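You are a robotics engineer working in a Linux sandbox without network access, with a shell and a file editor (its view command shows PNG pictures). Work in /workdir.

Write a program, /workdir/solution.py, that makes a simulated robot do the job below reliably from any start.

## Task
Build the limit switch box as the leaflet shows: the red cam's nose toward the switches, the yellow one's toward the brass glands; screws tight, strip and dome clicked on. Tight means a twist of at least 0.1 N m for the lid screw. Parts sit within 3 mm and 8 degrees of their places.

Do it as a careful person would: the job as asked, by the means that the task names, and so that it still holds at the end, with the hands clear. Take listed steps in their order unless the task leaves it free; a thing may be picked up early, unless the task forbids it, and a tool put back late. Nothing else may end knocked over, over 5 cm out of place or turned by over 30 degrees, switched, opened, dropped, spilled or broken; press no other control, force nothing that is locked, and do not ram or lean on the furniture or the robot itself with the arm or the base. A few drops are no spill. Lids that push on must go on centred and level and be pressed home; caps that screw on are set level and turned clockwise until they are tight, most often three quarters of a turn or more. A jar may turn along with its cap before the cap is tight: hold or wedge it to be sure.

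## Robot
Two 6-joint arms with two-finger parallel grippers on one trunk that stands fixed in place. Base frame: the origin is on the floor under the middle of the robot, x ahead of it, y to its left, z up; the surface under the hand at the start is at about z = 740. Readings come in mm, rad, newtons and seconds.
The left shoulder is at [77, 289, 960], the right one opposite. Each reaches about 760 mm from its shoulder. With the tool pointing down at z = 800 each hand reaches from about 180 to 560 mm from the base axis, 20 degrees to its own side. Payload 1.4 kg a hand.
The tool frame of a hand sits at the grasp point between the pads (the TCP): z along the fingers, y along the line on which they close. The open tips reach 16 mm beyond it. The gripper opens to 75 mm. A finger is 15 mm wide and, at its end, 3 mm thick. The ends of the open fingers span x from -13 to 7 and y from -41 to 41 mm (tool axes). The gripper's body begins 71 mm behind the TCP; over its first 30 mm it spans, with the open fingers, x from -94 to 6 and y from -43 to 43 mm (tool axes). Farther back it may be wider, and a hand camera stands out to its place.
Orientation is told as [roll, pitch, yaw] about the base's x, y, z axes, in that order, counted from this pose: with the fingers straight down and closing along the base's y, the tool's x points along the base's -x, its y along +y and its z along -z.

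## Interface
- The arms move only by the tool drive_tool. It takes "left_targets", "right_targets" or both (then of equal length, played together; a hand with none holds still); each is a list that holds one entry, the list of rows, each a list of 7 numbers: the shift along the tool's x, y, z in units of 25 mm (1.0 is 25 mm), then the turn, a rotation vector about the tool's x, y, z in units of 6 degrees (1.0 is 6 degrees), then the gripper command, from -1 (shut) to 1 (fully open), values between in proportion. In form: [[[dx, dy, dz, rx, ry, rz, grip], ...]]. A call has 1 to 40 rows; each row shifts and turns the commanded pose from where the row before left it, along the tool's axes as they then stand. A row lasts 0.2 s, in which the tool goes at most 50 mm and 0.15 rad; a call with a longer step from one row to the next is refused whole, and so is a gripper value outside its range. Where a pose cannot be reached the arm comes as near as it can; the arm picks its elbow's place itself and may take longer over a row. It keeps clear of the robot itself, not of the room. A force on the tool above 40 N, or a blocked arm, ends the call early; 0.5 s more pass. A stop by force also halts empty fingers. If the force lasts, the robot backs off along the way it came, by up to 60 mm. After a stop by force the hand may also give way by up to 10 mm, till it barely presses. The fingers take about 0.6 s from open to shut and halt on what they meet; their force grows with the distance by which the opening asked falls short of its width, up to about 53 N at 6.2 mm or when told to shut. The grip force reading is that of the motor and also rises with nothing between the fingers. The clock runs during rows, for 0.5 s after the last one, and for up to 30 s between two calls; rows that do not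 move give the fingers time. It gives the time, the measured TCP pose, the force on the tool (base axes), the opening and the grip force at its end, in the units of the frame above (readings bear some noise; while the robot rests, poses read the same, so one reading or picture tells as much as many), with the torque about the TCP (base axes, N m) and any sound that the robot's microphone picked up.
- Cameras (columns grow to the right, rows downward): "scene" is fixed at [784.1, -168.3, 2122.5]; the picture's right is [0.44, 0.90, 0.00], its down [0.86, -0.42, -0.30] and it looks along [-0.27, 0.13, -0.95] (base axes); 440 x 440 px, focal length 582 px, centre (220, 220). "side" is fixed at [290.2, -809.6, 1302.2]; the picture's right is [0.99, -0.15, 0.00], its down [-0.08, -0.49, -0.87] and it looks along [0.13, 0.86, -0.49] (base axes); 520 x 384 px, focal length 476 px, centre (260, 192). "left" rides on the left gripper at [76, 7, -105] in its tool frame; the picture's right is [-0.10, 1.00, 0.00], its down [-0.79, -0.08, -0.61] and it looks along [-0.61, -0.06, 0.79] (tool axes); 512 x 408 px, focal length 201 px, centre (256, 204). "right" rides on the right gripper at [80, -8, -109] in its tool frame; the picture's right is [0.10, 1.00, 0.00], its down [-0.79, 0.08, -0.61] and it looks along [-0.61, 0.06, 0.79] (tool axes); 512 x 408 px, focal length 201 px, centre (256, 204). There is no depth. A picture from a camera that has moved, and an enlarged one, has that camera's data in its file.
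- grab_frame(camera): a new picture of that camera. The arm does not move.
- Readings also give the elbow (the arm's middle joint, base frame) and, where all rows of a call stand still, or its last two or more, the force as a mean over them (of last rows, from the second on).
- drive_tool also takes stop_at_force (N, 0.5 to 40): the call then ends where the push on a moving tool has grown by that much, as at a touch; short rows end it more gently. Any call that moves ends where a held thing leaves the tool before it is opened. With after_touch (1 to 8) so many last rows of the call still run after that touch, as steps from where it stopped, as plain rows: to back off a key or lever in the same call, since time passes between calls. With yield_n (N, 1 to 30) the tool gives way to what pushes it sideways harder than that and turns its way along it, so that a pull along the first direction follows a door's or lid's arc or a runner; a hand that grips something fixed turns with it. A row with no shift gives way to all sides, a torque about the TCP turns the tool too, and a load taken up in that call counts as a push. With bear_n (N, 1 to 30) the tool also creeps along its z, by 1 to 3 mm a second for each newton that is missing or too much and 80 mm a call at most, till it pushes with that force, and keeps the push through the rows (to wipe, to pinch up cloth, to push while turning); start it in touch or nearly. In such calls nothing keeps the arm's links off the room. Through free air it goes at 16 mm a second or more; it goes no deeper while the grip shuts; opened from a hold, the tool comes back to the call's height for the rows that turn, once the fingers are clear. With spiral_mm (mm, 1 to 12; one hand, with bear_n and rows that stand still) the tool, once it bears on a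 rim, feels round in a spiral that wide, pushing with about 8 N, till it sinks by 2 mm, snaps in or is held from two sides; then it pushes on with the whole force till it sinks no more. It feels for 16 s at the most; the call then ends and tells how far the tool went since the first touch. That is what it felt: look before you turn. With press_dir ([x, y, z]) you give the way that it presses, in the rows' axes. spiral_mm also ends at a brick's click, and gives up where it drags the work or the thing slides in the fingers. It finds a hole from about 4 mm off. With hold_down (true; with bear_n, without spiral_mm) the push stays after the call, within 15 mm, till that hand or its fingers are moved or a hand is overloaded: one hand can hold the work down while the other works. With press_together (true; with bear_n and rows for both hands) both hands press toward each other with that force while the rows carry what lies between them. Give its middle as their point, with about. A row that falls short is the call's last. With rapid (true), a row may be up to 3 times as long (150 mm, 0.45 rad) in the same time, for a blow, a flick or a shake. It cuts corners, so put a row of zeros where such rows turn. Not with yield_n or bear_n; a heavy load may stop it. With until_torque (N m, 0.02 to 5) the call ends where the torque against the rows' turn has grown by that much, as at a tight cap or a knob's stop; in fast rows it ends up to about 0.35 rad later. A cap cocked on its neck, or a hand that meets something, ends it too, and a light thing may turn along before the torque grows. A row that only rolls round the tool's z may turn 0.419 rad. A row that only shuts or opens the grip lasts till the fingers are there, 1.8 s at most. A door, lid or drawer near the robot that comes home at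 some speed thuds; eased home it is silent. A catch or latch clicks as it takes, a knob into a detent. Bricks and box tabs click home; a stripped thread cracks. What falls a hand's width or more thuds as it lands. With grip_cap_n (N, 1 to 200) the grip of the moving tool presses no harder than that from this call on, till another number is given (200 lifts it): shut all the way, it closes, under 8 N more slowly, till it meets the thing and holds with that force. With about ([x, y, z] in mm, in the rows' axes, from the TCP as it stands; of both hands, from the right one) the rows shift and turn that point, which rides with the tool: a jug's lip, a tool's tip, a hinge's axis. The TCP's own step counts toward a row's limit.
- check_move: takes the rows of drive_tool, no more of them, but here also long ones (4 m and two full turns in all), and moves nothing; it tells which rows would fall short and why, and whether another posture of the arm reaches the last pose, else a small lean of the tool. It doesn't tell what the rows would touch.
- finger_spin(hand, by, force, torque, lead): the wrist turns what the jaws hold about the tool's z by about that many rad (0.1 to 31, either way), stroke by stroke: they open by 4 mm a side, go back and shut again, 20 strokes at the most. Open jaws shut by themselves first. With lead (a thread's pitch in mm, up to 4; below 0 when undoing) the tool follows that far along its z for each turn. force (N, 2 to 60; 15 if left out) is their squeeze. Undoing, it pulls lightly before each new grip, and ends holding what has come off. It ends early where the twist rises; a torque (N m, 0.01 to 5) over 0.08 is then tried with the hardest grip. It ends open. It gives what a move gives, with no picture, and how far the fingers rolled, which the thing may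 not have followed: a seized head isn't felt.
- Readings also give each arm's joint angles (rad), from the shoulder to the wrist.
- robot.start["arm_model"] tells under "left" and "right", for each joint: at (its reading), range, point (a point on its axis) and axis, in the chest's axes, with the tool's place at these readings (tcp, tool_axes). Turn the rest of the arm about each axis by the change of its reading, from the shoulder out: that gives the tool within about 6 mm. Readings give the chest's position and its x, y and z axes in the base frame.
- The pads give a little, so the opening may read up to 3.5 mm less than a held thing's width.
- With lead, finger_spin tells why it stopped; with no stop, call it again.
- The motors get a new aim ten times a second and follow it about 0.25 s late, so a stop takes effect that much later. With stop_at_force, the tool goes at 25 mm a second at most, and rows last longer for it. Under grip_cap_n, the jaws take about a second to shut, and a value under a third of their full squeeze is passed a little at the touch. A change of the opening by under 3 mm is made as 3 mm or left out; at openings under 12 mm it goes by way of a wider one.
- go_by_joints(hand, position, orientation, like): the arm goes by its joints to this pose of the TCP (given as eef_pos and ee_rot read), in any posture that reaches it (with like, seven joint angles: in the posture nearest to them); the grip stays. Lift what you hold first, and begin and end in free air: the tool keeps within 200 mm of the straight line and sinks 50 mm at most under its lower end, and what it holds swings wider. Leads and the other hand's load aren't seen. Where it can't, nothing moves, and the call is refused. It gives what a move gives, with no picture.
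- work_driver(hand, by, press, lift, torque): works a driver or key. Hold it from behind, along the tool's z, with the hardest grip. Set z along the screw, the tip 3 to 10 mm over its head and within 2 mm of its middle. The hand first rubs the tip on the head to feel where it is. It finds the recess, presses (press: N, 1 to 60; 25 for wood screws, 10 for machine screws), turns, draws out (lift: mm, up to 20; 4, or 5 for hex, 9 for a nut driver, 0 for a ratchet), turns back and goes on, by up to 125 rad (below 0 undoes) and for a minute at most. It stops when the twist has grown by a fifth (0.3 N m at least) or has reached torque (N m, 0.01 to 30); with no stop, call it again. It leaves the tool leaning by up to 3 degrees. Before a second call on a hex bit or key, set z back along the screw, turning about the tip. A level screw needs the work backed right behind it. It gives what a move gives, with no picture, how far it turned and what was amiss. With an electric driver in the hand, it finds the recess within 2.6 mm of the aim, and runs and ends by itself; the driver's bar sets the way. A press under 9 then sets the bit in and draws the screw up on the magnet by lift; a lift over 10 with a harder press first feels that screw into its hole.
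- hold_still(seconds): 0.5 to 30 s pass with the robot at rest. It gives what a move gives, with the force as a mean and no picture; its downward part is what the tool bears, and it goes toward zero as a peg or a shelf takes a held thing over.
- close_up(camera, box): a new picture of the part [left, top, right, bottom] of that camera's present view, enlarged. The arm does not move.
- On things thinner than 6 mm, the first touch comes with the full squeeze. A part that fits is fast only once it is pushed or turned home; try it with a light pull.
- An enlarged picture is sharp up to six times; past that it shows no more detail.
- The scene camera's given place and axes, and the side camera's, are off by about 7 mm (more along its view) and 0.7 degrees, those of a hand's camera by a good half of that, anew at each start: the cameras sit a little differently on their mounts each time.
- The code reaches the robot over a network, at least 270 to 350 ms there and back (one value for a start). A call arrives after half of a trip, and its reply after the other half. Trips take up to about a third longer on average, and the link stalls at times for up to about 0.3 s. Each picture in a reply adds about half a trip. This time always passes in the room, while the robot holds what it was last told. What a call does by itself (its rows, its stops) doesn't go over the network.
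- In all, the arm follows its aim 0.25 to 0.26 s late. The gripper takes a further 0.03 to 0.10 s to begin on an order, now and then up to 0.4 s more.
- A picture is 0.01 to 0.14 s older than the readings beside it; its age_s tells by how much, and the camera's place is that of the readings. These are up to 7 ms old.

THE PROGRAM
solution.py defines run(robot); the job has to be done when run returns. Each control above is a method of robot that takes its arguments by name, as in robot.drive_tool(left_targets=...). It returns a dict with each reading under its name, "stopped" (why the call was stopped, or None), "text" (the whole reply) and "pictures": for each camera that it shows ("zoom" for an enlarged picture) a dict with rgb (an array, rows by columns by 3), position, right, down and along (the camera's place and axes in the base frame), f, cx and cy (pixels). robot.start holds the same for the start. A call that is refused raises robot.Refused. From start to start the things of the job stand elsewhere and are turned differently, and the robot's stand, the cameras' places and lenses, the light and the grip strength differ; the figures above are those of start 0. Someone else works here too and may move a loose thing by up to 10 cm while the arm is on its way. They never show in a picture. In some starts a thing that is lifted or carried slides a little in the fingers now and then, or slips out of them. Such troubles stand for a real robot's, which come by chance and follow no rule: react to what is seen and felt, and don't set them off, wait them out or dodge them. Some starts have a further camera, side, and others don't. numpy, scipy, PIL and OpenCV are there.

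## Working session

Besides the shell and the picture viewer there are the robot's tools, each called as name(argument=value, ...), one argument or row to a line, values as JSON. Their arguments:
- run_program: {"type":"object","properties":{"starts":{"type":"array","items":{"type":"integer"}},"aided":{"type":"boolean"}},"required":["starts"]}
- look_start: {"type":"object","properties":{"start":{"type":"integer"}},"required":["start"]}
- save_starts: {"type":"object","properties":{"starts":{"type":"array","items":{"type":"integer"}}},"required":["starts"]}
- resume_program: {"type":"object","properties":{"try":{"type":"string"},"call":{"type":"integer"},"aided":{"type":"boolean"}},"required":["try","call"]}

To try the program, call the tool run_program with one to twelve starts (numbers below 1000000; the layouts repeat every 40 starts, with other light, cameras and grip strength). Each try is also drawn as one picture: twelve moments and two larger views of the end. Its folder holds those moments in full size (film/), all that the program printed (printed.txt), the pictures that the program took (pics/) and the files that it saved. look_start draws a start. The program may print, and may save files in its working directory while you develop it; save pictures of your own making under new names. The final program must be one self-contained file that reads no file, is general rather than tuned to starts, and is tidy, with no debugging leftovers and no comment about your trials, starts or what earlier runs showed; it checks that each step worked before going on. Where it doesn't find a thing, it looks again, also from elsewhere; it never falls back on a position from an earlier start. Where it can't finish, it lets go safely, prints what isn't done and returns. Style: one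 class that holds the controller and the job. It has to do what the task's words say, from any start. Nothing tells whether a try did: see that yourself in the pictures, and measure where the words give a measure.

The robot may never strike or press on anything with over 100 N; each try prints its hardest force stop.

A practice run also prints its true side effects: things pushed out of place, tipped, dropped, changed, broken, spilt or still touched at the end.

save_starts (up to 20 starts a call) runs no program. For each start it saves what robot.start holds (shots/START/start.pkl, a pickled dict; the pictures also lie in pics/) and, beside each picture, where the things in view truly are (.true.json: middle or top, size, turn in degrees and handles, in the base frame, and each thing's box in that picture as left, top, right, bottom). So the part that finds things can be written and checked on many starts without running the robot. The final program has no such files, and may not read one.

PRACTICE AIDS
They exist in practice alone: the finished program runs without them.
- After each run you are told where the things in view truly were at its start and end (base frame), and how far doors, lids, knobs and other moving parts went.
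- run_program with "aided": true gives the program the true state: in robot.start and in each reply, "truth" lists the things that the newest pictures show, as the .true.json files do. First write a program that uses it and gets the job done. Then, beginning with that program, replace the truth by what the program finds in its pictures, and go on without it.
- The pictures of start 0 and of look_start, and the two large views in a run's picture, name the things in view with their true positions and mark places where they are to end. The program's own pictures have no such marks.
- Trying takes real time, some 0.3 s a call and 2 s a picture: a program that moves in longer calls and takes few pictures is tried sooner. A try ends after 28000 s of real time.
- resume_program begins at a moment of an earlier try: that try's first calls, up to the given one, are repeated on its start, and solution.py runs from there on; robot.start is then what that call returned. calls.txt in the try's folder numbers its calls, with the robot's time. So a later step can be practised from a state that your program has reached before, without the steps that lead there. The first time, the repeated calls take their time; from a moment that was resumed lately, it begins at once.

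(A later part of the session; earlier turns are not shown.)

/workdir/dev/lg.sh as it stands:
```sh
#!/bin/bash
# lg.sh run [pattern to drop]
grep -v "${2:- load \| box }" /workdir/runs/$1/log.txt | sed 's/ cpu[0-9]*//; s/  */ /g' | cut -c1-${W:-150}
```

View /tmp/m.png

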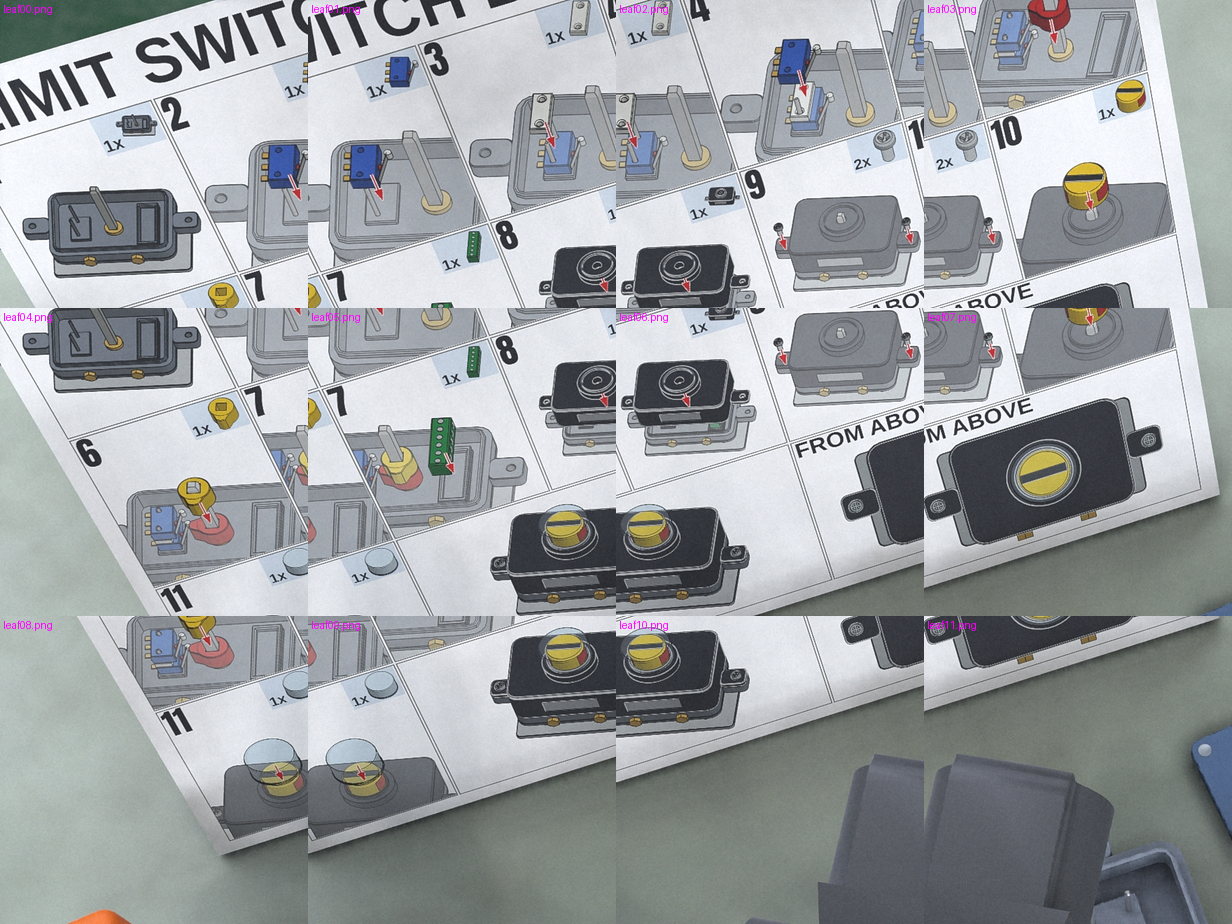

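```bash
cd /workdir; W=140 dev/lg.sh 031_start0 " load \| box \| watch \| sag \|lower\|grip_cap\|sight\|misses\|inspect\|candidates" | sed -n 8,60p
```

```text
[166 359s] STATE find_the_things
[166 359s] SITE 20.82 1.13 [468.02 78.87] -59.69 [420. 50.] 25.0
[176 387s] grip base 8.0 8 53.0 [ 0.83 -0.72 3.29]
[179 391s] SLID [-3.65 0.33 -2.31 -0.27 -0.85 -0.12]
[184 410s] MISHAP the left hand did not get where it should
[205 448s] SITE 20.92 1.13 [467.93 80.35] -59.93 [420. 50.] 25.0
[215 470s] grip base 8.0 8 52.9 [ 0.29 -0.49 -0.88]
[218 474s] SLID [-0.86 -0.14 1.2 0.05 -0.5 0.01]
[223 493s] MISHAP the left hand did not get where it should
[244 534s] SITE 20.93 1.12 [465.85 79.11] -60.2 [420. 50.] 25.0
[255 558s] grip base 8.0 8 53.3 [0.72 0.3 0.48]
 [257] drive_tool {} stopped in row 5 (left hand): the held thing left the tool; the commanded pose is now the measured one stopped in row 5
[257 562s] MISHAP the base slipped out of the fingers
[265 574s] SITE 20.05 1.12 [441.63 81.03] -60.5 [420. 50.] 25.0
[274 593s] grip base 8.0 8 53.1 [-0.22 0.05 0.5 ]
[282 617s] MISHAP the left hand did not get where it should
[290 630s] SLID [-0.16 -0.19 -0.03 0.04 -0.44 -0.15]
[303 654s] SITE 19.98 1.11 [442.34 80.44] -60.28 [420. 50.] 25.0
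[313 676s] grip base 8.0 8 53.0 [ 0.97 0.02 -1.02]
[316 680s] SLID [-0.9 0.04 1.6 -0.11 -0.64 -0.23]
[321 699s] MISHAP the left hand did not get where it should
[329 713s] SLID [-1.76 -0.17 0.46 0.11 -1.05 0. ]
[342 739s] SITE 19.88 1.11 [438.73 80.76] -60.37 [420. 50.] 25.0
[352 762s] grip base 8.0 8 52.6 [ 0.1 0.34 -0.37]
 [354] drive_tool {} stopped in row 5 (left hand): the held thing left the tool; the commanded pose is now the measured one stopped in row 5
[354 766s] MISHAP the base slipped out of the fingers
[368 786s] SITE 18.78 1.11 [424.83 88.22] -58.57 [420. 50.] 25.0
[377 806s] grip base 7.7 8 53.0 [-1.1 1.46 -1.05]
[380 811s] SLID [ 2.77 -0.03 0.54 -0.06 0.45 -0.22]
[385 830s] MISHAP the left hand did not get where it should
```

run_program(
  starts=[41,42,43,44,47,48,50,52,53,54],
)

```text
start 41: the program ran to its end; ended at 443 s after 197 calls; force stops 0; side effects: none; picture: runs/035_start41/film.png
truly, at the start (base frame, mm): switch box base middle [440.0, 34.0, 796.0], turned 177.0 degrees; micro switch middle [344.0, 359.0, 757.0], turned -106.0 degrees; micro switch middle [378.0, 284.0, 753.0], turned -96.0 degrees; switch spacer middle [339.0, 117.0, 743.0], turned -87.0 degrees; red cam middle [255.0, 314.0, 748.0], turned -84.0 degrees; yellow cam middle [489.0, 257.0, 748.0], turned -59.0 degrees; switch box lid middle [522.0, -235.0, 775.0], turned 4.0 degrees; beacon drum middle [431.0, -139.0, 760.0], turned -72.0 degrees; terminal strip middle [410.0, 374.0, 756.0], turned -46.0 degrees; lid screw middle [303.0, 33.0, 744.0], turned -149.0 degrees; lid screw middle [237.0, 42.0, 744.0], turned -163.0 degrees; clear dome middle [315.0, -259.0, 755.0], turned 124.0 degrees; electric cross screwdriver middle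 [525.0, 348.0, 899.0], turned -87.0 degrees; way bar (green end pushed in: it drives in; red: o middle [520.0, 348.0, 848.0], slid to 5.0 (shut -5.0, open 5.0); electric cross screwdriver shaft middle [525.0, 348.0, 795.0], turned to 0.0 degrees (shut 0.0, open 360.0)
truly, at the end (base frame, mm): switch box base middle [436.0, 38.0, 796.0], turned 179.0 degrees; micro switch middle [344.0, 359.0, 757.0], turned -106.0 degrees; micro switch middle [378.0, 284.0, 753.0], turned -96.0 degrees; switch spacer middle [339.0, 117.0, 743.0], turned -87.0 degrees; red cam middle [255.0, 314.0, 748.0], turned -84.0 degrees; yellow cam middle [489.0, 257.0, 748.0], turned -59.0 degrees; switch box lid middle [522.0, -235.0, 775.0], turned 4.0 degrees; beacon drum middle [431.0, -139.0, 760.0], turned -72.0 degrees; terminal strip middle [410.0, 374.0, 756.0], turned -46.0 degrees; lid screw middle [303.0, 33.0, 744.0], turned -149.0 degrees; lid screw middle [237.0, 42.0, 744.0], turned -163.0 degrees; clear dome middle [315.0, -259.0, 755.0], turned 124.0 degrees; electric cross screwdriver middle [525.0, 348.0, 899.0], turned -87.0 degrees
truly, parts that move: way bar (green end pushed in: it drives in; red: o slides from -5 (shut) to 5 (open) mm: 5 at the start, 5 to 5 on the way, 5 at the end; electric cross screwdriver shaft turns from 0 (shut) to 360 (open) degrees: 0 at the start, 0 to 0 on the way, 0 at the end
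Mishap: the base slipped out of the fingers
Stopped, as the box was lost from sight. Not done: set the base within reach; fit the lower switch; fit the spacer; fit the upper switch; fit the red cam; fit the yellow cam; fit the strip; set the base within reach of the driver; fit the lid; fit the first screw; fit the second screw; tighten the first screw; tighten the second screw; put the driver back; fit the drum; fit the dome

start 42: the program ran to its end; ended at 708 s after 306 calls; force stops 0; side effects: none; picture: runs/035_start42/film.png
truly, at the start (base frame, mm): switch box base middle [431.0, 76.0, 796.0], turned -80.0 degrees; micro switch middle [282.0, 413.0, 759.0], turned -88.0 degrees; micro switch middle [293.0, 305.0, 759.0], turned -74.0 degrees; switch spacer middle [366.0, 419.0, 751.0], turned 77.0 degrees; red cam middle [237.0, 199.0, 748.0], turned 53.0 degrees; yellow cam middle [405.0, 200.0, 748.0], turned 139.0 degrees; switch box lid middle [449.0, -308.0, 773.0], turned -123.0 degrees; beacon drum middle [600.0, -185.0, 752.0], turned 13.0 degrees; terminal strip middle [362.0, 352.0, 756.0], turned -95.0 degrees; lid screw middle [513.0, 149.0, 744.0], turned -154.0 degrees; lid screw middle [295.0, -105.0, 744.0], turned -66.0 degrees; clear dome middle [304.0, 39.0, 755.0], turned -61.0 degrees; electric cross screwdriver middle [482.0, 359.0, 899.0], turned -83.0 degrees; way bar (green end pushed in: it drives in; red: o middle [477.0, 358.0, 848.0], slid to 5.0 (shut -5.0, open 5.0); electric cross screwdriver shaft middle [483.0, 359.0, 795.0], turned to 0.0 degrees (shut 0.0, open 360.0); leaflet middle [696.0, 135.0, 873.0], turned -75.0 degrees
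truly, at the end (base frame, mm): switch box base middle [431.0, 76.0, 796.0], turned -80.0 degrees; micro switch middle [282.0, 413.0, 759.0], turned -88.0 degrees; micro switch middle [293.0, 305.0, 759.0], turned -74.0 degrees; switch spacer middle [366.0, 419.0, 751.0], turned 77.0 degrees; red cam middle [237.0, 199.0, 748.0], turned 53.0 degrees; yellow cam middle [405.0, 200.0, 748.0], turned 139.0 degrees; switch box lid middle [449.0, -308.0, 773.0], turned -123.0 degrees; beacon drum middle [600.0, -185.0, 752.0], turned 13.0 degrees; terminal strip middle [362.0, 352.0, 756.0], turned -95.0 degrees; lid screw middle [513.0, 149.0, 744.0], turned -154.0 degrees; lid screw middle [295.0, -105.0, 744.0], turned -66.0 degrees; clear dome middle [304.0, 39.0, 755.0], turned -61.0 degrees; electric cross screwdriver middle [482.0, 359.0, 899.0], turned -83.0 degrees; way bar (green end pushed in: it drives in; red: o middle [477.0, 358.0, 848.0], slid to 5.0 (shut -5.0, open 5.0)
truly, parts that move: way bar (green end pushed in: it drives in; red: o slides from -5 (shut) to 5 (open) mm: 5 at the start, 5 to 5 on the way, 5 at the end; electric cross screwdriver shaft turns from 0 (shut) to 360 (open) degrees: 0 at the start, 0 to 0 on the way, 0 at the end
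Stopped, as the spacer was not found. Not done: find the things; set the base within reach; fit the lower switch; fit the spacer; fit the upper switch; fit the red cam; fit the yellow cam; fit the strip; set the base within reach of the driver; fit the lid; fit the first screw; fit the second screw; tighten the first screw; tighten the second screw; put the driver back; fit the drum; fit the dome

start 43: the program ran to its end; ended at 2565 s after 1206 calls; force stops 0; side effects: none; picture: runs/035_start43/film.png
truly, at the start (base frame, mm): switch box base middle [312.0, -62.0, 796.0], turned 15.0 degrees; micro switch middle [369.0, 256.0, 753.0], turned -81.0 degrees; micro switch middle [397.0, 184.0, 753.0], turned -68.0 degrees; switch spacer middle [221.0, 296.0, 743.0], turned -67.0 degrees; red cam middle [419.0, 64.0, 748.0], turned -125.0 degrees; yellow cam middle [485.0, 323.0, 748.0], turned -21.0 degrees; switch box lid middle [505.0, -345.0, 776.0], turned -34.0 degrees; beacon drum middle [446.0, -185.0, 760.0], turned 1.0 degrees; terminal strip middle [474.0, 408.0, 748.0], turned -23.0 degrees; lid screw middle [355.0, -421.0, 744.0], turned 124.0 degrees; lid screw middle [257.0, -409.0, 744.0], turned -87.0 degrees; clear dome middle [243.0, -319.0, 755.0], turned -41.0 degrees; electric cross screwdriver middle [508.0, 229.0, 899.0], turned -90.0 degrees; way bar (green end pushed in: it drives in; red: o middle [504.0, 229.0, 848.0], slid to 5.0 (shut -5.0, open 5.0); electric cross screwdriver shaft middle [509.0, 229.0, 795.0], turned to 0.0 degrees (shut 0.0, open 360.0); leaflet middle [679.0, 75.0, 873.0], turned -95.0 degrees
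truly, at the end (base frame, mm): switch box base middle [312.0, -62.0, 796.0], turned 15.0 degrees; micro switch middle [281.0, -67.0, 801.0], turned 14.0 degrees; micro switch middle [280.0, -67.0, 785.0], turned 15.0 degrees; switch spacer middle [277.0, -68.0, 793.0], turned 14.0 degrees; red cam middle [309.0, -60.0, 788.0], turned -165.0 degrees; yellow cam middle [312.0, -62.0, 804.0], turned -77.0 degrees; switch box lid middle [311.0, -59.0, 816.0], turned 15.0 degrees; beacon drum middle [446.0, -185.0, 760.0], turned 1.0 degrees; terminal strip middle [345.0, -50.0, 788.0], turned 15.0 degrees; lid screw middle [370.0, -332.0, 752.0], turned -34.0 degrees; clear dome middle [243.0, -319.0, 755.0], turned -41.0 degrees
truly, parts that move: way bar (green end pushed in: it drives in; red: o slides from -5 (shut) to 5 (open) mm: 5 at the start, 5 to 5 on the way, 5 at the end; electric cross screwdriver shaft turns from 0 (shut) to 360 (open) degrees: 0 at the start, 0 to 0 on the way, 0 at the end
Mishap: the lower switch is not where it was
Mishap: no grip reaches the spacer
Mishap: no grip reaches the spacer
Mishap: the right arm was stopped on its way
Mishap: the first screw did not find its guides
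Mishap: the right arm was stopped on its way
Mishap: the right arm was stopped on its way
Mishap: the right arm was stopped on its way
Mishap: the right arm was stopped on its way
Mishap: the right arm was stopped on its way
Mishap: the right arm was stopped on its way
Mishap: the right arm was stopped on its way
Stopped, as it went wrong 7 times. Not done: fit the second screw; tighten the first screw; tighten the second screw; put the driver back; fit the drum; fit the dome

start 44: the program ran to its end; ended at 2247 s after 1041 calls; force stops 0; side effects: none; picture: runs/035_start44/film.png
truly, at the start (base frame, mm): switch box base middle [398.0, -56.0, 796.0], turned -97.0 degrees; micro switch middle [394.0, 237.0, 753.0], turned -76.0 degrees; micro switch middle [358.0, 171.0, 753.0], turned -77.0 degrees; switch spacer middle [490.0, -44.0, 743.0], turned 177.0 degrees; red cam middle [470.0, 84.0, 748.0], turned 76.0 degrees; yellow cam middle [224.0, 205.0, 748.0], turned -94.0 degrees; switch box lid middle [466.0, -426.0, 774.0], turned -51.0 degrees; beacon drum middle [283.0, -341.0, 760.0], turned 5.0 degrees; terminal strip middle [304.0, -11.0, 748.0], turned 179.0 degrees; lid screw middle [374.0, -271.0, 752.0], turned 113.0 degrees; clear dome middle [266.0, -181.0, 759.0], turned -139.0 degrees; electric cross screwdriver middle [502.0, 198.0, 899.0], turned -93.0 degrees; way bar (green end pushed in: it drives in; red: o middle [498.0, 198.0, 848.0], slid to 5.0 (shut -5.0, open 5.0); electric cross screwdriver shaft middle [503.0, 198.0, 795.0], turned to 0.0 degrees (shut 0.0, open 360.0); leaflet middle [649.0, 59.0, 873.0], turned -95.0 degrees
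truly, at the end (base frame, mm): switch box base middle [339.0, 21.0, 796.0], turned 24.0 degrees; micro switch middle [309.0, 10.0, 801.0], turned 23.0 degrees; micro switch middle [309.0, 10.0, 785.0], turned 24.0 degrees; switch spacer middle [306.0, 9.0, 793.0], turned 24.0 degrees; red cam middle [336.0, 22.0, 788.0], turned -155.0 degrees; yellow cam middle [339.0, 21.0, 804.0], turned -68.0 degrees; switch box lid middle [338.0, 24.0, 816.0], turned 24.0 degrees; beacon drum middle [283.0, -341.0, 760.0], turned 5.0 degrees; terminal strip middle [370.0, 38.0, 788.0], turned -156.0 degrees; lid screw middle [409.0, 55.0, 793.0], turned -172.0 degrees; clear dome middle [266.0, -181.0, 759.0], turned -139.0 degrees
truly, parts that move: way bar (green end pushed in: it drives in; red: o slides from -5 (shut) to 5 (open) mm: 5 at the start, 5 to 5 on the way, 5 at the end; electric cross screwdriver shaft turns from 0 (shut) to 360 (open) degrees: 0 at the start, 0 to 0 on the way, 0 at the end
Mishap: the lid is not seen in its seat
Mishap: the right arm was stopped on its way
Mishap: the left hand did not get where it should
Mishap: the first screw is not seen in its seat
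Mishap: the right arm was stopped on its way
Mishap: the second screw slipped out of the fingers
Mishap: the right arm was stopped on its way
Mishap: the right arm was stopped on its way
Mishap: the right arm was stopped on its way
Mishap: the right arm was stopped on its way
Mishap: the right arm was stopped on its way
Mishap: the right arm was stopped on its way
Mishap: the right arm was stopped on its way
Mishap: the right arm was stopped on its way
Stopped, as it went wrong 7 times. Not done: tighten the first screw; tighten the second screw; put the driver back; fit the drum; fit the dome

start 47: the program ran to its end; ended at 140 s after 66 calls; force stops 0; side effects: none; picture: runs/035_start47/film.png
truly, at the start (base frame, mm): switch box base middle [474.0, 44.0, 796.0], turned -20.0 degrees; micro switch middle [458.0, 238.0, 753.0], turned -77.0 degrees; micro switch middle [469.0, 164.0, 753.0], turned -96.0 degrees; switch spacer middle [448.0, 284.0, 751.0], turned 180.0 degrees; red cam middle [540.0, 385.0, 748.0], turned -159.0 degrees; yellow cam middle [338.0, 244.0, 748.0], turned 111.0 degrees; switch box lid middle [528.0, -357.0, 777.0], turned -94.0 degrees; beacon drum middle [443.0, -164.0, 756.0], turned 49.0 degrees; terminal strip middle [427.0, -75.0, 748.0], turned -59.0 degrees; lid screw middle [691.0, -312.0, 744.0], turned 52.0 degrees; lid screw middle [452.0, -430.0, 744.0], turned -77.0 degrees; clear dome middle [369.0, -338.0, 755.0], turned -14.0 degrees; electric cross screwdriver middle [620.0, 220.0, 899.0], turned -89.0 degrees; way bar (green end pushed in: it drives in; red: o middle [615.0, 219.0, 848.0], slid to 5.0 (shut -5.0, open 5.0)
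truly, at the end (base frame, mm): switch box base middle [474.0, 44.0, 796.0], turned -20.0 degrees; micro switch middle [458.0, 238.0, 753.0], turned -77.0 degrees; micro switch middle [469.0, 164.0, 753.0], turned -96.0 degrees; switch spacer middle [448.0, 284.0, 751.0], turned 180.0 degrees; red cam middle [540.0, 385.0, 748.0], turned -159.0 degrees; yellow cam middle [338.0, 244.0, 748.0], turned 111.0 degrees; switch box lid middle [528.0, -357.0, 777.0], turned -94.0 degrees; beacon drum middle [443.0, -164.0, 756.0], turned 49.0 degrees; terminal strip middle [427.0, -75.0, 748.0], turned -59.0 degrees; lid screw middle [691.0, -312.0, 744.0], turned 52.0 degrees; lid screw middle [452.0, -430.0, 744.0], turned -77.0 degrees; clear dome middle [369.0, -338.0, 755.0], turned -14.0 degrees
truly, parts that move: way bar (green end pushed in: it drives in; red: o slides from -5 (shut) to 5 (open) mm: 5 at the start, 5 to 5 on the way, 5 at the end; electric cross screwdriver shaft turns from 0 (shut) to 360 (open) degrees: 0 at the start, 0 to 0 on the way, 0 at the end
Mishap: no way to park the right arm
Mishap: no way to park the right arm
Stopped, as the base was not found. Not done: find the things; set the base within reach; fit the lower switch; fit the spacer; fit the upper switch; fit the red cam; fit the yellow cam; fit the strip; set the base within reach of the driver; fit the lid; fit the first screw; fit the second screw; tighten the first screw; tighten the second screw; put the driver back; fit the drum; fit the dome

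start 48: the program ran to its end; ended at 1052 s after 479 calls; force stops 0; side effects: none; picture: runs/035_start48/film.png
truly, at the start (base frame, mm): switch box base middle [451.0, -67.0, 796.0], turned 175.0 degrees; micro switch middle [447.0, 114.0, 753.0], turned -73.0 degrees; micro switch middle [386.0, 84.0, 754.0], turned -86.0 degrees; switch spacer middle [425.0, 316.0, 743.0], turned 131.0 degrees; red cam middle [429.0, 167.0, 756.0], turned -178.0 degrees; yellow cam middle [613.0, 24.0, 748.0], turned -21.0 degrees; switch box lid middle [509.0, -469.0, 774.0], turned 26.0 degrees; beacon drum middle [388.0, -187.0, 752.0], turned 15.0 degrees; terminal strip middle [674.0, 167.0, 748.0], turned -127.0 degrees; lid screw middle [565.0, -236.0, 744.0], turned 5.0 degrees; lid screw middle [266.0, -407.0, 744.0], turned 75.0 degrees; clear dome middle [279.0, -236.0, 755.0], turned 173.0 degrees; electric cross screwdriver middle [579.0, 118.0, 899.0], turned -95.0 degrees; way bar (green end pushed in: it drives in; red: o middle [574.0, 119.0, 848.0], slid to 5.0 (shut -5.0, open 5.0); leaflet middle [750.0, -141.0, 873.0], turned -93.0 degrees
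truly, at the end (base frame, mm): switch box base middle [349.0, -47.0, 796.0], turned -155.0 degrees; micro switch middle [379.0, -36.0, 801.0], turned -154.0 degrees; micro switch middle [379.0, -36.0, 785.0], turned -155.0 degrees; switch spacer middle [382.0, -35.0, 793.0], turned 25.0 degrees; red cam middle [352.0, -49.0, 788.0], turned 25.0 degrees; yellow cam middle [349.0, -47.0, 804.0], turned 115.0 degrees; switch box lid middle [509.0, -469.0, 774.0], turned 26.0 degrees; beacon drum middle [388.0, -187.0, 752.0], turned 15.0 degrees; terminal strip middle [674.0, 167.0, 748.0], turned -127.0 degrees; lid screw middle [565.0, -236.0, 744.0], turned 5.0 degrees; lid screw middle [266.0, -407.0, 744.0], turned 75.0 degrees; clear dome middle [279.0, -236.0, 755.0], turned 173.0 degrees
truly, parts that move: way bar (green end pushed in: it drives in; red: o slides from -5 (shut) to 5 (open) mm: 5 at the start, 5 to 5 on the way, 5 at the end; electric cross screwdriver shaft turns from 0 (shut) to 360 (open) degrees: 0 at the start, 0 to 0 on the way, 0 at the end
Mishap: no grip reaches the strip
Mishap: no grip reaches the strip
Mishap: no grip reaches the strip
Mishap: no grip reaches the strip
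Mishap: no grip reaches the strip
Mishap: no grip reaches the strip
Mishap: no grip reaches the strip
Stopped, as it went wrong 7 times. Not done: fit the strip; set the base within reach of the driver; fit the lid; fit the first screw; fit the second screw; tighten the first screw; tighten the second screw; put the driver back; fit the drum; fit the dome

start 50: the program ran to its end; ended at 1724 s after 824 calls; force stops 0; side effects: none; picture: runs/035_start50/film.png
truly, at the start (base frame, mm): switch box base middle [538.0, -154.0, 796.0], turned -86.0 degrees; micro switch middle [494.0, 92.0, 753.0], turned -121.0 degrees; micro switch middle [433.0, 99.0, 759.0], turned -94.0 degrees; switch spacer middle [415.0, -218.0, 743.0], turned -168.0 degrees; red cam middle [454.0, -23.0, 748.0], turned -128.0 degrees; yellow cam middle [600.0, -26.0, 748.0], turned -127.0 degrees; switch box lid middle [553.0, -375.0, 777.0], turned -94.0 degrees; beacon drum middle [340.0, -166.0, 752.0], turned 174.0 degrees; terminal strip middle [331.0, 144.0, 748.0], turned 83.0 degrees; lid screw middle [345.0, -223.0, 744.0], turned -137.0 degrees; lid screw middle [406.0, -15.0, 744.0], turned 102.0 degrees; clear dome middle [436.0, -534.0, 755.0], turned 115.0 degrees; electric cross screwdriver middle [634.0, 120.0, 899.0], turned -94.0 degrees; way bar (green end pushed in: it drives in; red: o middle [629.0, 120.0, 848.0], slid to 5.0 (shut -5.0, open 5.0)
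truly, at the end (base frame, mm): switch box base middle [320.0, 32.0, 796.0], turned 26.0 degrees; micro switch middle [290.0, 21.0, 785.0], turned 25.0 degrees; micro switch middle [290.0, 21.0, 801.0], turned 26.0 degrees; switch spacer middle [288.0, 19.0, 793.0], turned -154.0 degrees; red cam middle [317.0, 33.0, 788.0], turned -154.0 degrees; yellow cam middle [320.0, 32.0, 804.0], turned -64.0 degrees; switch box lid middle [319.0, 34.0, 816.0], turned 26.0 degrees; beacon drum middle [340.0, -166.0, 752.0], turned 174.0 degrees; terminal strip middle [350.0, 50.0, 788.0], turned -154.0 degrees; lid screw middle [406.0, -15.0, 744.0], turned 102.0 degrees; clear dome middle [436.0, -534.0, 755.0], turned 115.0 degrees
truly, parts that move: way bar (green end pushed in: it drives in; red: o slides from -5 (shut) to 5 (open) mm: 5 at the start, 5 to 5 on the way, 5 at the end; electric cross screwdriver shaft turns from 0 (shut) to 360 (open) degrees: 0 at the start, 0 to 0 on the way, 0 at the end
Mishap: the lower switch slipped out of the fingers
Mishap: the first screw sits badly in the fingers
Mishap: the first screw is not seen in its seat
Stopped, as the first screw was not found. Not done: fit the first screw; fit the second screw; tighten the first screw; tighten the second screw; put the driver back; fit the drum; fit the dome

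start 52: the program ran to its end; ended at 2326 s after 1081 calls; force stops 0; side effects: none; picture: runs/035_start52/film.png
truly, at the start (base frame, mm): switch box base middle [458.0, -98.0, 796.0], turned -147.0 degrees; micro switch middle [374.0, 260.0, 753.0], turned -69.0 degrees; micro switch middle [321.0, 176.0, 759.0], turned -107.0 degrees; switch spacer middle [546.0, 35.0, 743.0], turned -138.0 degrees; red cam middle [386.0, 34.0, 748.0], turned -163.0 degrees; yellow cam middle [276.0, 0.0, 748.0], turned -139.0 degrees; switch box lid middle [446.0, -394.0, 776.0], turned 111.0 degrees; beacon drum middle [389.0, -247.0, 760.0], turned -116.0 degrees; terminal strip middle [303.0, -55.0, 748.0], turned -53.0 degrees; lid screw middle [221.0, -42.0, 744.0], turned -121.0 degrees; lid screw middle [305.0, -103.0, 744.0], turned -170.0 degrees; clear dome middle [214.0, -175.0, 755.0], turned 141.0 degrees; electric cross screwdriver middle [516.0, 207.0, 899.0], turned -92.0 degrees; way bar (green end pushed in: it drives in; red: o middle [511.0, 207.0, 848.0], slid to 5.0 (shut -5.0, open 5.0); electric cross screwdriver shaft middle [516.0, 207.0, 795.0], turned to 0.0 degrees (shut 0.0, open 360.0)
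truly, at the end (base frame, mm): switch box base middle [353.0, 35.0, 796.0], turned -158.0 degrees; micro switch middle [383.0, 45.0, 801.0], turned -158.0 degrees; micro switch middle [383.0, 45.0, 785.0], turned -158.0 degrees; switch spacer middle [386.0, 46.0, 793.0], turned -158.0 degrees; red cam middle [356.0, 34.0, 788.0], turned 23.0 degrees; yellow cam middle [353.0, 36.0, 804.0], turned 113.0 degrees; switch box lid middle [354.0, 33.0, 817.0], turned 23.0 degrees; beacon drum middle [389.0, -247.0, 760.0], turned -116.0 degrees; terminal strip middle [321.0, 20.0, 788.0], turned -158.0 degrees; lid screw middle [282.0, 3.0, 788.0], turned 123.0 degrees; lid screw middle [426.0, 63.0, 793.0], turned 53.0 degrees; clear dome middle [214.0, -175.0, 755.0], turned 141.0 degrees
truly, parts that move: way bar (green end pushed in: it drives in; red: o slides from -5 (shut) to 5 (open) mm: 5 at the start, 5 to 5 on the way, 5 at the end; electric cross screwdriver shaft turns from 0 (shut) to 360 (open) degrees: 0 at the start, -1987.8 to 0 on the way, -1987.8 at the end
Mishap: the left arm was stopped on its way
Mishap: the left arm was stopped on its way
Mishap: the left arm was stopped on its way
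Mishap: the first screw did not come tight
Mishap: the right arm was stopped on its way
Mishap: the right arm was stopped on its way
Mishap: the right arm was stopped on its way
Mishap: the right arm was stopped on its way
Mishap: the right arm was stopped on its way
Mishap: the right arm was stopped on its way
Mishap: the right arm was stopped on its way
Stopped, as it went wrong 7 times. Not done: tighten the second screw; put the driver back; fit the drum; fit the dome

start 53: the program ran to its end; ended at 2060 s after 934 calls; force stops 0; side effects: none; picture: runs/035_start53/film.png
truly, at the start (base frame, mm): switch box base middle [429.0, -95.0, 796.0], turned -142.0 degrees; micro switch middle [446.0, 247.0, 753.0], turned -101.0 degrees; micro switch middle [411.0, 176.0, 753.0], turned -83.0 degrees; switch spacer middle [281.0, 33.0, 743.0], turned -76.0 degrees; red cam middle [415.0, 81.0, 748.0], turned -108.0 degrees; yellow cam middle [502.0, 51.0, 748.0], turned -62.0 degrees; switch box lid middle [504.0, -332.0, 777.0], turned -106.0 degrees; beacon drum middle [360.0, -281.0, 760.0], turned 42.0 degrees; terminal strip middle [498.0, 198.0, 756.0], turned -146.0 degrees; lid screw middle [331.0, 96.0, 744.0], turned -173.0 degrees; lid screw middle [458.0, 58.0, 744.0], turned -152.0 degrees; clear dome middle [267.0, -221.0, 755.0], turned -134.0 degrees; electric cross screwdriver middle [580.0, 207.0, 899.0], turned -97.0 degrees; way bar (green end pushed in: it drives in; red: o middle [575.0, 208.0, 848.0], slid to 5.0 (shut -5.0, open 5.0); electric cross screwdriver shaft middle [581.0, 207.0, 795.0], turned to 0.0 degrees (shut 0.0, open 360.0)
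truly, at the end (base frame, mm): switch box base middle [349.0, -46.0, 796.0], turned -156.0 degrees; micro switch middle [379.0, -36.0, 801.0], turned -156.0 degrees; micro switch middle [379.0, -36.0, 785.0], turned -156.0 degrees; switch spacer middle [382.0, -34.0, 793.0], turned -156.0 degrees; red cam middle [352.0, -47.0, 788.0], turned 24.0 degrees; yellow cam middle [348.0, -46.0, 804.0], turned 114.0 degrees; switch box lid middle [350.0, -49.0, 817.0], turned -156.0 degrees; beacon drum middle [360.0, -281.0, 760.0], turned 42.0 degrees; terminal strip middle [318.0, -63.0, 788.0], turned 24.0 degrees; lid screw middle [279.0, -80.0, 788.0], turned 164.0 degrees; lid screw middle [421.0, -17.0, 793.0], turned -172.0 degrees; clear dome middle [267.0, -221.0, 755.0], turned -134.0 degrees
truly, parts that move: way bar (green end pushed in: it drives in; red: o slides from -5 (shut) to 5 (open) mm: 5 at the start, 5 to 5 on the way, 5 at the end; electric cross screwdriver shaft turns from 0 (shut) to 360 (open) degrees: 0 at the start, -1873.5 to 0 on the way, -1873.5 at the end
Mishap: the left arm was stopped on its way
Mishap: the left arm found no way
Mishap: the second screw is not seen in its seat
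Mishap: the first screw did not come tight
Mishap: the right arm was stopped on its way
Mishap: the right arm was stopped on its way
Mishap: the right arm was stopped on its way
Mishap: the right arm was stopped on its way
Mishap: the left arm was stopped on its way
Mishap: the left arm was stopped on its way
Stopped, as it went wrong 7 times. Not done: tighten the first screw; tighten the second screw; put the driver back; fit the drum; fit the dome

start 54: the program ran to its end; ended at 1141 s after 565 calls; force stops 0; side effects: none; picture: runs/035_start54/film.png
truly, at the start (base frame, mm): switch box base middle [398.0, 60.0, 796.0], turned 113.0 degrees; micro switch middle [328.0, 323.0, 753.0], turned -109.0 degrees; micro switch middle [312.0, 243.0, 753.0], turned -69.0 degrees; switch spacer middle [243.0, -92.0, 743.0], turned -127.0 degrees; red cam middle [233.0, 103.0, 748.0], turned -77.0 degrees; yellow cam middle [470.0, 422.0, 748.0], turned -141.0 degrees; switch box lid middle [522.0, -258.0, 775.0], turned 5.0 degrees; beacon drum middle [369.0, -183.0, 760.0], turned 108.0 degrees; terminal strip middle [196.0, 246.0, 748.0], turned 20.0 degrees; lid screw middle [286.0, -6.0, 744.0], turned -55.0 degrees; lid screw middle [317.0, -72.0, 744.0], turned -126.0 degrees; clear dome middle [188.0, -283.0, 755.0], turned 0.0 degrees; electric cross screwdriver middle [482.0, 274.0, 899.0], turned -89.0 degrees; way bar (green end pushed in: it drives in; red: o middle [478.0, 274.0, 848.0], slid to 5.0 (shut -5.0, open 5.0); electric cross screwdriver shaft middle [483.0, 274.0, 795.0], turned to 0.0 degrees (shut 0.0, open 360.0); leaflet middle [684.0, 73.0, 873.0], turned -78.0 degrees
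truly, at the end (base frame, mm): switch box base middle [379.0, 99.0, 796.0], turned -156.0 degrees; micro switch middle [409.0, 109.0, 785.0], turned -156.0 degrees; micro switch middle [410.0, 109.0, 801.0], turned -156.0 degrees; switch spacer middle [413.0, 110.0, 793.0], turned 23.0 degrees; red cam middle [383.0, 97.0, 788.0], turned 24.0 degrees; yellow cam middle [379.0, 99.0, 804.0], turned 114.0 degrees; switch box lid middle [522.0, -258.0, 775.0], turned 5.0 degrees; beacon drum middle [369.0, -183.0, 760.0], turned 108.0 degrees; terminal strip middle [196.0, 246.0, 748.0], turned 20.0 degrees; lid screw middle [286.0, -6.0, 744.0], turned -55.0 degrees; lid screw middle [317.0, -72.0, 744.0], turned -126.0 degrees; clear dome middle [188.0, -283.0, 755.0], turned 0.0 degrees; electric cross screwdriver middle [482.0, 274.0, 899.0], turned -89.0 degrees; way bar (green end pushed in: it drives in; red: o middle [478.0, 274.0, 848.0], slid to 5.0 (shut -5.0, open 5.0)
truly, parts that move: way bar (green end pushed in: it drives in; red: o slides from -5 (shut) to 5 (open) mm: 5 at the start, 5 to 5 on the way, 5 at the end; electric cross screwdriver shaft turns from 0 (shut) to 360 (open) degrees: 0 at the start, 0 to 0 on the way, 0 at the end
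Mishap: the left arm was stopped on its way
Mishap: the strip is not where it was
Mishap: the strip is not where it was
Mishap: the strip is not where it was
Mishap: the strip is not where it was
Mishap: the strip is not where it was
Mishap: the strip is not where it was
Mishap: the strip is not where it was
Stopped, as it went wrong 7 times. Not done: fit the strip; set the base within reach of the driver; fit the lid; fit the first screw; fit the second screw; tighten the first screw; tighten the second screw; put the driver back; fit the drum; fit the dome
```

```bash
cd /workdir; awk 'NR%12==1' /tmp/mem.txt | tr '\n' ';'
```

```text
01:47:37 347 3637 0.08;01:53:37 2745 1239 3.47;01:59:37 1842 2142 0.25;02:05:37 1897 2087 0.27;02:11:37 1539 2445 0.06;02:17:38 1565 2418 0.30;02:23:38 1334 2649 0.32;02:29:38 1356 2627 0.38;02:35:38 1378 2606 0.03;02:41:38 629 3355 0.04;02:47:38 597 3387 0.02;02:53:39 598 3386 0.05;
```

```bash
cd /workdir; for s in 43 44 52 53 54; do echo == $s; grep -B1 "MISHAP" runs/035_start$s/log.txt | grep "drive_tool" | sed 's/  */ /g; s/drive_tool//' | cut -c1-230 | awk '{k=$0; gsub(/[0-9]/,"",k); if (c[k]++<2) print}'; done
```

```text
== 43
 [512]  {'grip_cap_n': 200} stopped in row 2 (right hand): the held thing left the tool; the commanded pose is now the measured one stopped in row 2 (right hand): the held thing left the tool; the commanded pose is now the measure
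 [831]  {'grip_cap_n': 200} stopped in row 2 (right hand): the held thing left the tool; the commanded pose is now the measured one stopped in row 2 (right hand): the held thing left the tool; the commanded pose is now the measure
 [1036]  {'grip_cap_n': 200} stopped in row 2 (right hand): the held thing left the tool; the commanded pose is now the measured one stopped in row 2 (right hand): the held thing left the tool; the commanded pose is now the measur
 [1146]  {'grip_cap_n': 200} stopped in row 2 (right hand): the held thing left the tool; the commanded pose is now the measured one stopped in row 2 (right hand): the held thing left the tool; the commanded pose is now the measur
== 44
 [557]  {'grip_cap_n': 200} stopped in row 2 (right hand): the held thing left the tool; the commanded pose is now the measured one stopped in row 2 (right hand): the held thing left the tool; the commanded pose is now the measure
 [769]  {'grip_cap_n': 200} stopped in row 2 (right hand): the held thing left the tool; the commanded pose is now the measured one stopped in row 2 (right hand): the held thing left the tool; the commanded pose is now the measure
 [799]  {} stopped in row 5 (right hand): the held thing left the tool; the commanded pose is now the measured one stopped in row 5 (right hand): the held thing left the tool; the commanded pose is now the measured one
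 [921]  {} None right hand out of reach, approached as far as the arm can: row 8 (row 8: the arm would meet the robot's body; short by 4.0 mm and 0.017 rad)
 [935]  {} None right hand out of reach, approached as far as the arm can: row 7 (row 7: the arm would meet the robot's body; short by 8.0 mm and 0.035 rad)
== 52
 [564]  {'grip_cap_n': 200} stopped in row 2 (left hand): the held thing left the tool; the commanded pose is now the measured one stopped in row 2 (left hand): the held thing left the tool; the commanded pose is now the measured 
 [617]  {'grip_cap_n': 200} stopped in row 2 (left hand): the held thing left the tool; the commanded pose is now the measured one stopped in row 2 (left hand): the held thing left the tool; the commanded pose is now the measured 
 [945]  {} None right hand out of reach, approached as far as the arm can: row 11 (row 11: the arm would meet the robot's body; short by 4.0 mm and 0.017 rad)
 [960]  {} None right hand out of reach, approached as far as the arm can: row 10 (row 10: the arm would meet the robot's body; short by 4.0 mm and 0.017 rad)
== 53
 [557]  {'grip_cap_n': 200} stopped in row 2 (left hand): the held thing left the tool; the commanded pose is now the measured one stopped in row 2 (left hand): the held thing left the tool; the commanded pose is now the measured 
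 [826]  {} None right hand out of reach, approached as far as the arm can: row 7 (row 7: the arm would meet the other arm; short by 6.0 mm and 0.017 rad)
 [841]  {} None right hand out of reach, approached as far as the arm can: row 7 (row 7: the arm would meet the other arm; short by 5.0 mm and 0.017 rad)
 [886]  {} None left hand out of reach, approached as far as the arm can: row 3 (row 3: the arm would meet the other arm; short by 4.0 mm and 0.017 rad)
 [889]  {} None left hand out of reach, approached as far as the arm can: row 2 (row 2: the arm would meet the other arm; short by 4.0 mm and 0.0 rad)
== 54
 [239]  {} None left hand out of reach, approached as far as the arm can: row 2 (row 2: the arm would meet the robot's body; short by 5.0 mm and 0.0 rad)
```

```bash
cd /workdir; for s in 43 44 50 52 53; do echo == $s; W=110 dev/lg.sh 035_start$s | grep -A400 "STATE lid" | grep "grip .*screw\|UPEND\|firm\|MISHAP\|CONFIRM\|PLAN" | grep -v "stopped on its\|PLAN.*True" | sed 's/ screw//; s/ [0-9]*s\]/]/; s/\[ *-\?[0-9]\.[0-9 .-]*\]$//' | head -24 | tr '\n' ';'; echo; done
```

```text
== 43
[534] grip first 10.3 11.0 7.8 ;[553] PLAN first right 2.4 False 11.0 75.0;[562] grip first 10.1 11.0 7.6 ;[580] UPEND 0 14.38 ;[590] UPEND 0 7.62 ;[601] UPEND 0 5.95 ;[610] UPEND 0 3.35 ;[611] firm 9.4 48.7;[673] MISHAP the first did not find its guides;[696] PLAN first left 2.88 False 11.0 75.0;[705] grip first 10.3 11.0 5.5 ;[724] UPEND 10 22.34 ;[734] UPEND 10 19.5 ;[745] UPEND 10 19.6 ;[755] UPEND 10 15.21 ;[765] UPEND 10 15.4 ;[766] firm 9.5 49.4;[793] CONFIRM first 1.03 ;[803] grip second 10.2 11.0 7.1 ;[853] grip second 10.2 11.0 6.6 ;[905] grip second 10.2 11.0 7.8 ;[957] grip second 10.2 11.0 7.0 ;[1008] grip second 10.2 11.0 6.6 ;[1058] grip second 10.2 11.0 6.9 ;
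== 44
[580] grip first 10.1 11.0 7.4 ;[601] PLAN first left 3.18 False 11.0 75.0;[609] MISHAP the left hand did not get where it should;[621] PLAN first left 3.08 False 11.0 75.0;[630] grip first 10.4 11.0 6.4 ;[648] UPEND 0 -18.14 ;[658] UPEND 0 -13.64 ;[668] UPEND 0 -12.85 ;[678] UPEND 0 -11.6 ;[689] UPEND 0 -9.74 ;[690] firm 9.5 59.9;[749] CONFIRM first 0.59 ;[749] MISHAP the first is not seen in its seat;[758] CONFIRM first 1.1 ;[793] grip second 10.1 11.0 8.0 ;[799] MISHAP the second slipped out of the fingers;[811] CONFIRM second 0.48 ;[817] PLAN second right 3.12 False 11.0 75.0;[839] PLAN second right 2.8 False 11.0 75.0;[849] grip second 10.1 11.0 8.1 ;[867] UPEND 10 10.34 ;[868] firm 9.5 58.1;[898] CONFIRM second 1.11 ;
== 50
[461] PLAN first right 3.39 False 11.0 75.0;[470] grip first 10.1 11.0 8.0 ;[488] UPEND -10 -21.53 ;[499] UPEND -10 -20.42 ;[508] UPEND -10 -20.07 ;[517] UPEND -10 -17.37 ;[527] UPEND -10 -17.16 ;[528] firm 9.5 55.8;[528] MISHAP the first sits badly in the fingers;[555] PLAN first right 3.23 False 11.0 75.0;[564] grip first 10.3 11.0 8.3 ;[582] UPEND -10 -17.61 ;[592] UPEND -10 -15.71 ;[601] UPEND -10 -15.12 ;[610] UPEND -10 -14.07 ;[611] firm 9.5 55.2;[639] CONFIRM first 0.36 ;[639] MISHAP the first is not seen in its seat;[649] CONFIRM first 0.0 ;
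== 52
[589] grip first 10.1 11.0 5.7 ;[608] PLAN first left 2.77 False 11.0 75.0;[630] PLAN first left 2.38 False 11.0 75.0;[640] grip first 10.1 11.0 6.8 ;[659] UPEND 0 7.58 ;[668] UPEND 0 5.57 ;[677] UPEND 0 5.1 ;[686] UPEND 0 4.79 ;[687] firm 9.6 47.5;[711] CONFIRM first 1.1 ;[720] grip second 10.1 11.0 6.5 ;[740] PLAN second left 2.67 False 11.0 75.0;[763] PLAN second left 3.07 False 11.0 75.0;[773] grip second 10.1 11.0 6.3 ;[790] UPEND 0 7.58 ;[800] UPEND 0 6.23 ;[810] UPEND 0 4.94 ;[811] firm 9.4 50.5;[838] CONFIRM second 1.11 ;[901] MISHAP the first did not come tight;[937] CONFIRM first 0.85 ;
== 53
[528] grip first 10.2 11.0 8.0 ;[547] PLAN first left 3.81 False 11.0 75.0;[570] PLAN first left 3.56 False 11.0 75.0;[579] grip first 10.2 11.0 8.1 ;[599] UPEND 0 -1.0 ;[600] firm 9.5 58.8;[627] CONFIRM first 0.82 ;[627] PLAN second left 2.97 False 11.0 75.0;[627] MISHAP the left arm found no way;[638] PLAN second left 2.79 False 11.0 75.0;[647] grip second 10.2 11.0 7.1 ;[666] UPEND 5 -13.82 ;[678] UPEND 5 -6.68 ;[688] UPEND 5 -6.72 ;[699] UPEND 5 -6.57 ;[708] UPEND 5 -6.24 ;[709] firm 9.5 57.8;[739] CONFIRM second 0.73 ;[739] MISHAP the second is not seen in its seat;[749] CONFIRM second 1.05 ;[811] MISHAP the first did not come tight;
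```

```bash
cd /workdir; W=150 dev/lg.sh 035_start41 "sight\|misses\|inspect\|candidates" | tail -22; W=200 dev/lg.sh 035_start47; W=220 dev/lg.sh 035_start42 | grep "spacer\|flat"
```

```text
[8 16s] fingers left 0.58 [ 1.48 0.13 -0.86 0. -0.01 0.01]
[15 30s] fingers right 0.54 [-0.2 1.32 2.01 -0.01 -0. -0.01]
[19 38s] large base 0.88 [439.76 17.75 729.89] 177.52
[51 109s] large driver in its stand 1.09 [541.11 350.34 737.24] 2.2
[51 109s] flat leaflet 0.59 [644.18 111.63 738.33] -3.79
[117 239s] flat rib plate 0.96 [390.48 345.26 738.01] 2.54
[117 239s] flat tube plate 0.77 [ 464.57 -161.94 739.63] 1.01
[164 382s] STATE find_the_things
[164 382s] SITE 4.5 2.14 [454.7 26.53] 175.96 [440. 60.] -155.0
[167 389s] watch base 0.98 0.32 [-0.38 0.69 -0.42]
[169 394s] watch base 0.99 0.1 [0.32 0.43 0.09]
[171 398s] watch base 1.0 0.11 [ 0.26 0.25 -0.07]
 [173] drive_tool {'grip_cap_n': 200} None 
[173 404s] grip base 7.9 8 50.0 [ 0.1 0.1 -0.96]
 [175] drive_tool {} stopped in row 4 (left hand): the held thing left the tool; the commanded pose is now the measured one stopped in row 4 (left han
[175 409s] MISHAP the base slipped out of the fingers
[182 420s] box 0.22 [ 0.29 0.67 2.89 -0.57 0.81 1.31] [0.52 0.25 0.46]
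[185 424s] box 0.23 [ 2.1 -1.26 2.06 -0.02 -0.23 0.68] [0.52 0.25 0.33]
[188 427s] box 0.19 [ 0.5 0.33 -4.96 0.55 -0.45 -0.43] [0.3 0.36 0.7 ]
[191 430s] box 0.22 [ 1.08 -0.84 0.02 -0.26 -1.28 -1.78] [0.48 0.31 0.42]
[194 433s] box 0.21 [-1.15 3.52 6.65 0.82 0.11 -0.85] [0.66 0.26 0.39]
[8 15s] fingers left 0.56 [ 0.57 3.86 -1.38 0. -0. 0.01]
[15 28s] fingers right 0.56 [ 0.16 2.53 -1.14 -0. -0. -0.01]
[19 36s] candidates base [(1.54, array([437., 57.])), (1.02, array([498., 18.])), (0.47, array([ 528., -334.])), (0.2, array([ 256., -102.]))]
[19 36s] large base 0.93 [470.64 47.22 734.45] -18.65
[22 39s] sight right 0.67 0.56 [-1.71 1.51 0.05 0. -0.01 -0. ]
[22 39s] misses [0. 0. 0.03 0.04 0.04 0. ] [0. 0. 0.03 0.04 0.04 0. ]
[25 48s] sight right 0.68 0.56 [2.37 3.51 1.91 0. 0. 0. ]
[25 48s] misses [1.06 0.75 0.61 0.52 0.76 0.34] [1.06 0.75 0.79 0.54 1.03 0.34]
[28 52s] sight right 0.67 0.52 [ 1.79 0.29 2.72 0.01 0. -0. ]
[28 52s] misses [0.68 0.86 0.75 0.73 0.7 0.12] [1.15 1.49 1.32 1.76 1.02 0.18]
[31 57s] sight right 0.67 0.55 [1.88 3.15 0.23 0.01 0.01 0. ]
[31 57s] misses [0.78 1.1 0.77 0.72 0.83 0.29] [1.92 1.55 1.33 1.89 2.06 0.61]
[31 57s] MISHAP no way to park the right arm
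[32 62s] MISHAP no way to park the right arm
[40 82s] fingers left 0.56 [-0.02 0.04 0.03 0. -0. 0. ]
[47 94s] fingers right 0.55 [-0.01 -0.01 -0.02 0. -0. -0. ]
[51 102s] candidates base [(-0.48, array([427., 268.])), (-0.54, array([518., 298.]))]
[55 108s] candidates base [(0.26, array([ 206., -103.])), (0.06, array([216., 67.])), (-0.46, array([428., 278.])), (-0.58, array([518., 298.]))]
[59 119s] candidates base [(0.47, array([ 528., -363.])), (-0.43, array([ 377., -343.]))]
[59 119s] large base 0.49 [ 525.54 -362.36 750.35] 85.77
[64 134s] candidates base [(-0.34, array([437., 287.])), (-0.39, array([638., 267.])), (-0.54, array([538., 247.]))]
[51 102s] flat leaflet 0.43 [610.49 110.6 737.68] 16.63
[117 221s] flat rib plate 0.94 [336.39 351.1 739. ] 7.4
[117 221s] flat tube plate 0.93 [ 453.81 -148.76 736.74] 7.44
[154 346s] candidates spacer [(0.66, array([369., 426.])), (0.44, array([338., -61.])), (0.43, array([ 363., -259.])), (0.34, array([399., 459.])), (0.32, array([423., 265.]))]
[158 358s] inspect spacer 0.55 [366.4 428.11 752.44] -110.89 76.0
[162 372s] inspect spacer 0.3 [338.99 -81.03 741.87] 7.04 98.65
[167 393s] inspect spacer 0.31 [ 358.41 -246. 742.17] 3.0 104.82
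[171 406s] inspect spacer 0.63 [367.18 428.72 752.9 ] -106.91 100.91
[227 530s] candidates spacer [(0.77, array([365., 426.])), (0.37, array([339., -61.])), (0.36, array([247., 439.])), (0.26, array([398., 459.])), (0.23, array([539., -36.]))]
[232 547s] inspect spacer 0.65 [367.59 427.09 748.07] -111.47 83.76
[236 558s] inspect spacer 0.29 [354.06 -54.65 739.09] -89.06 97.04
[240 571s] inspect spacer 0.18 [266.41 446.13 743.86] -117.4 88.78
[244 578s] inspect spacer 0.5 [366.65 420.79 747.49] 56.71 76.6
[287 648s] candidates spacer [(0.77, array([365., 422.])), (0.49, array([624., 349.])), (0.33, array([273., 245.])), (0.25, array([396., 460.])), (0.24, array([340., -60.]))]
[292 663s] inspect spacer 0.59 [365.21 424.66 749.98] -104.53 47.4
[296 677s] inspect spacer 0.25 [622.66 338.28 746.14] -154.48 88.99
[300 691s] inspect spacer 0.27 [263.99 272.29 741.32] 6.68 58.82
[304 701s] inspect spacer 0.51 [366.66 423.79 754.43] 46.69 72.58
```

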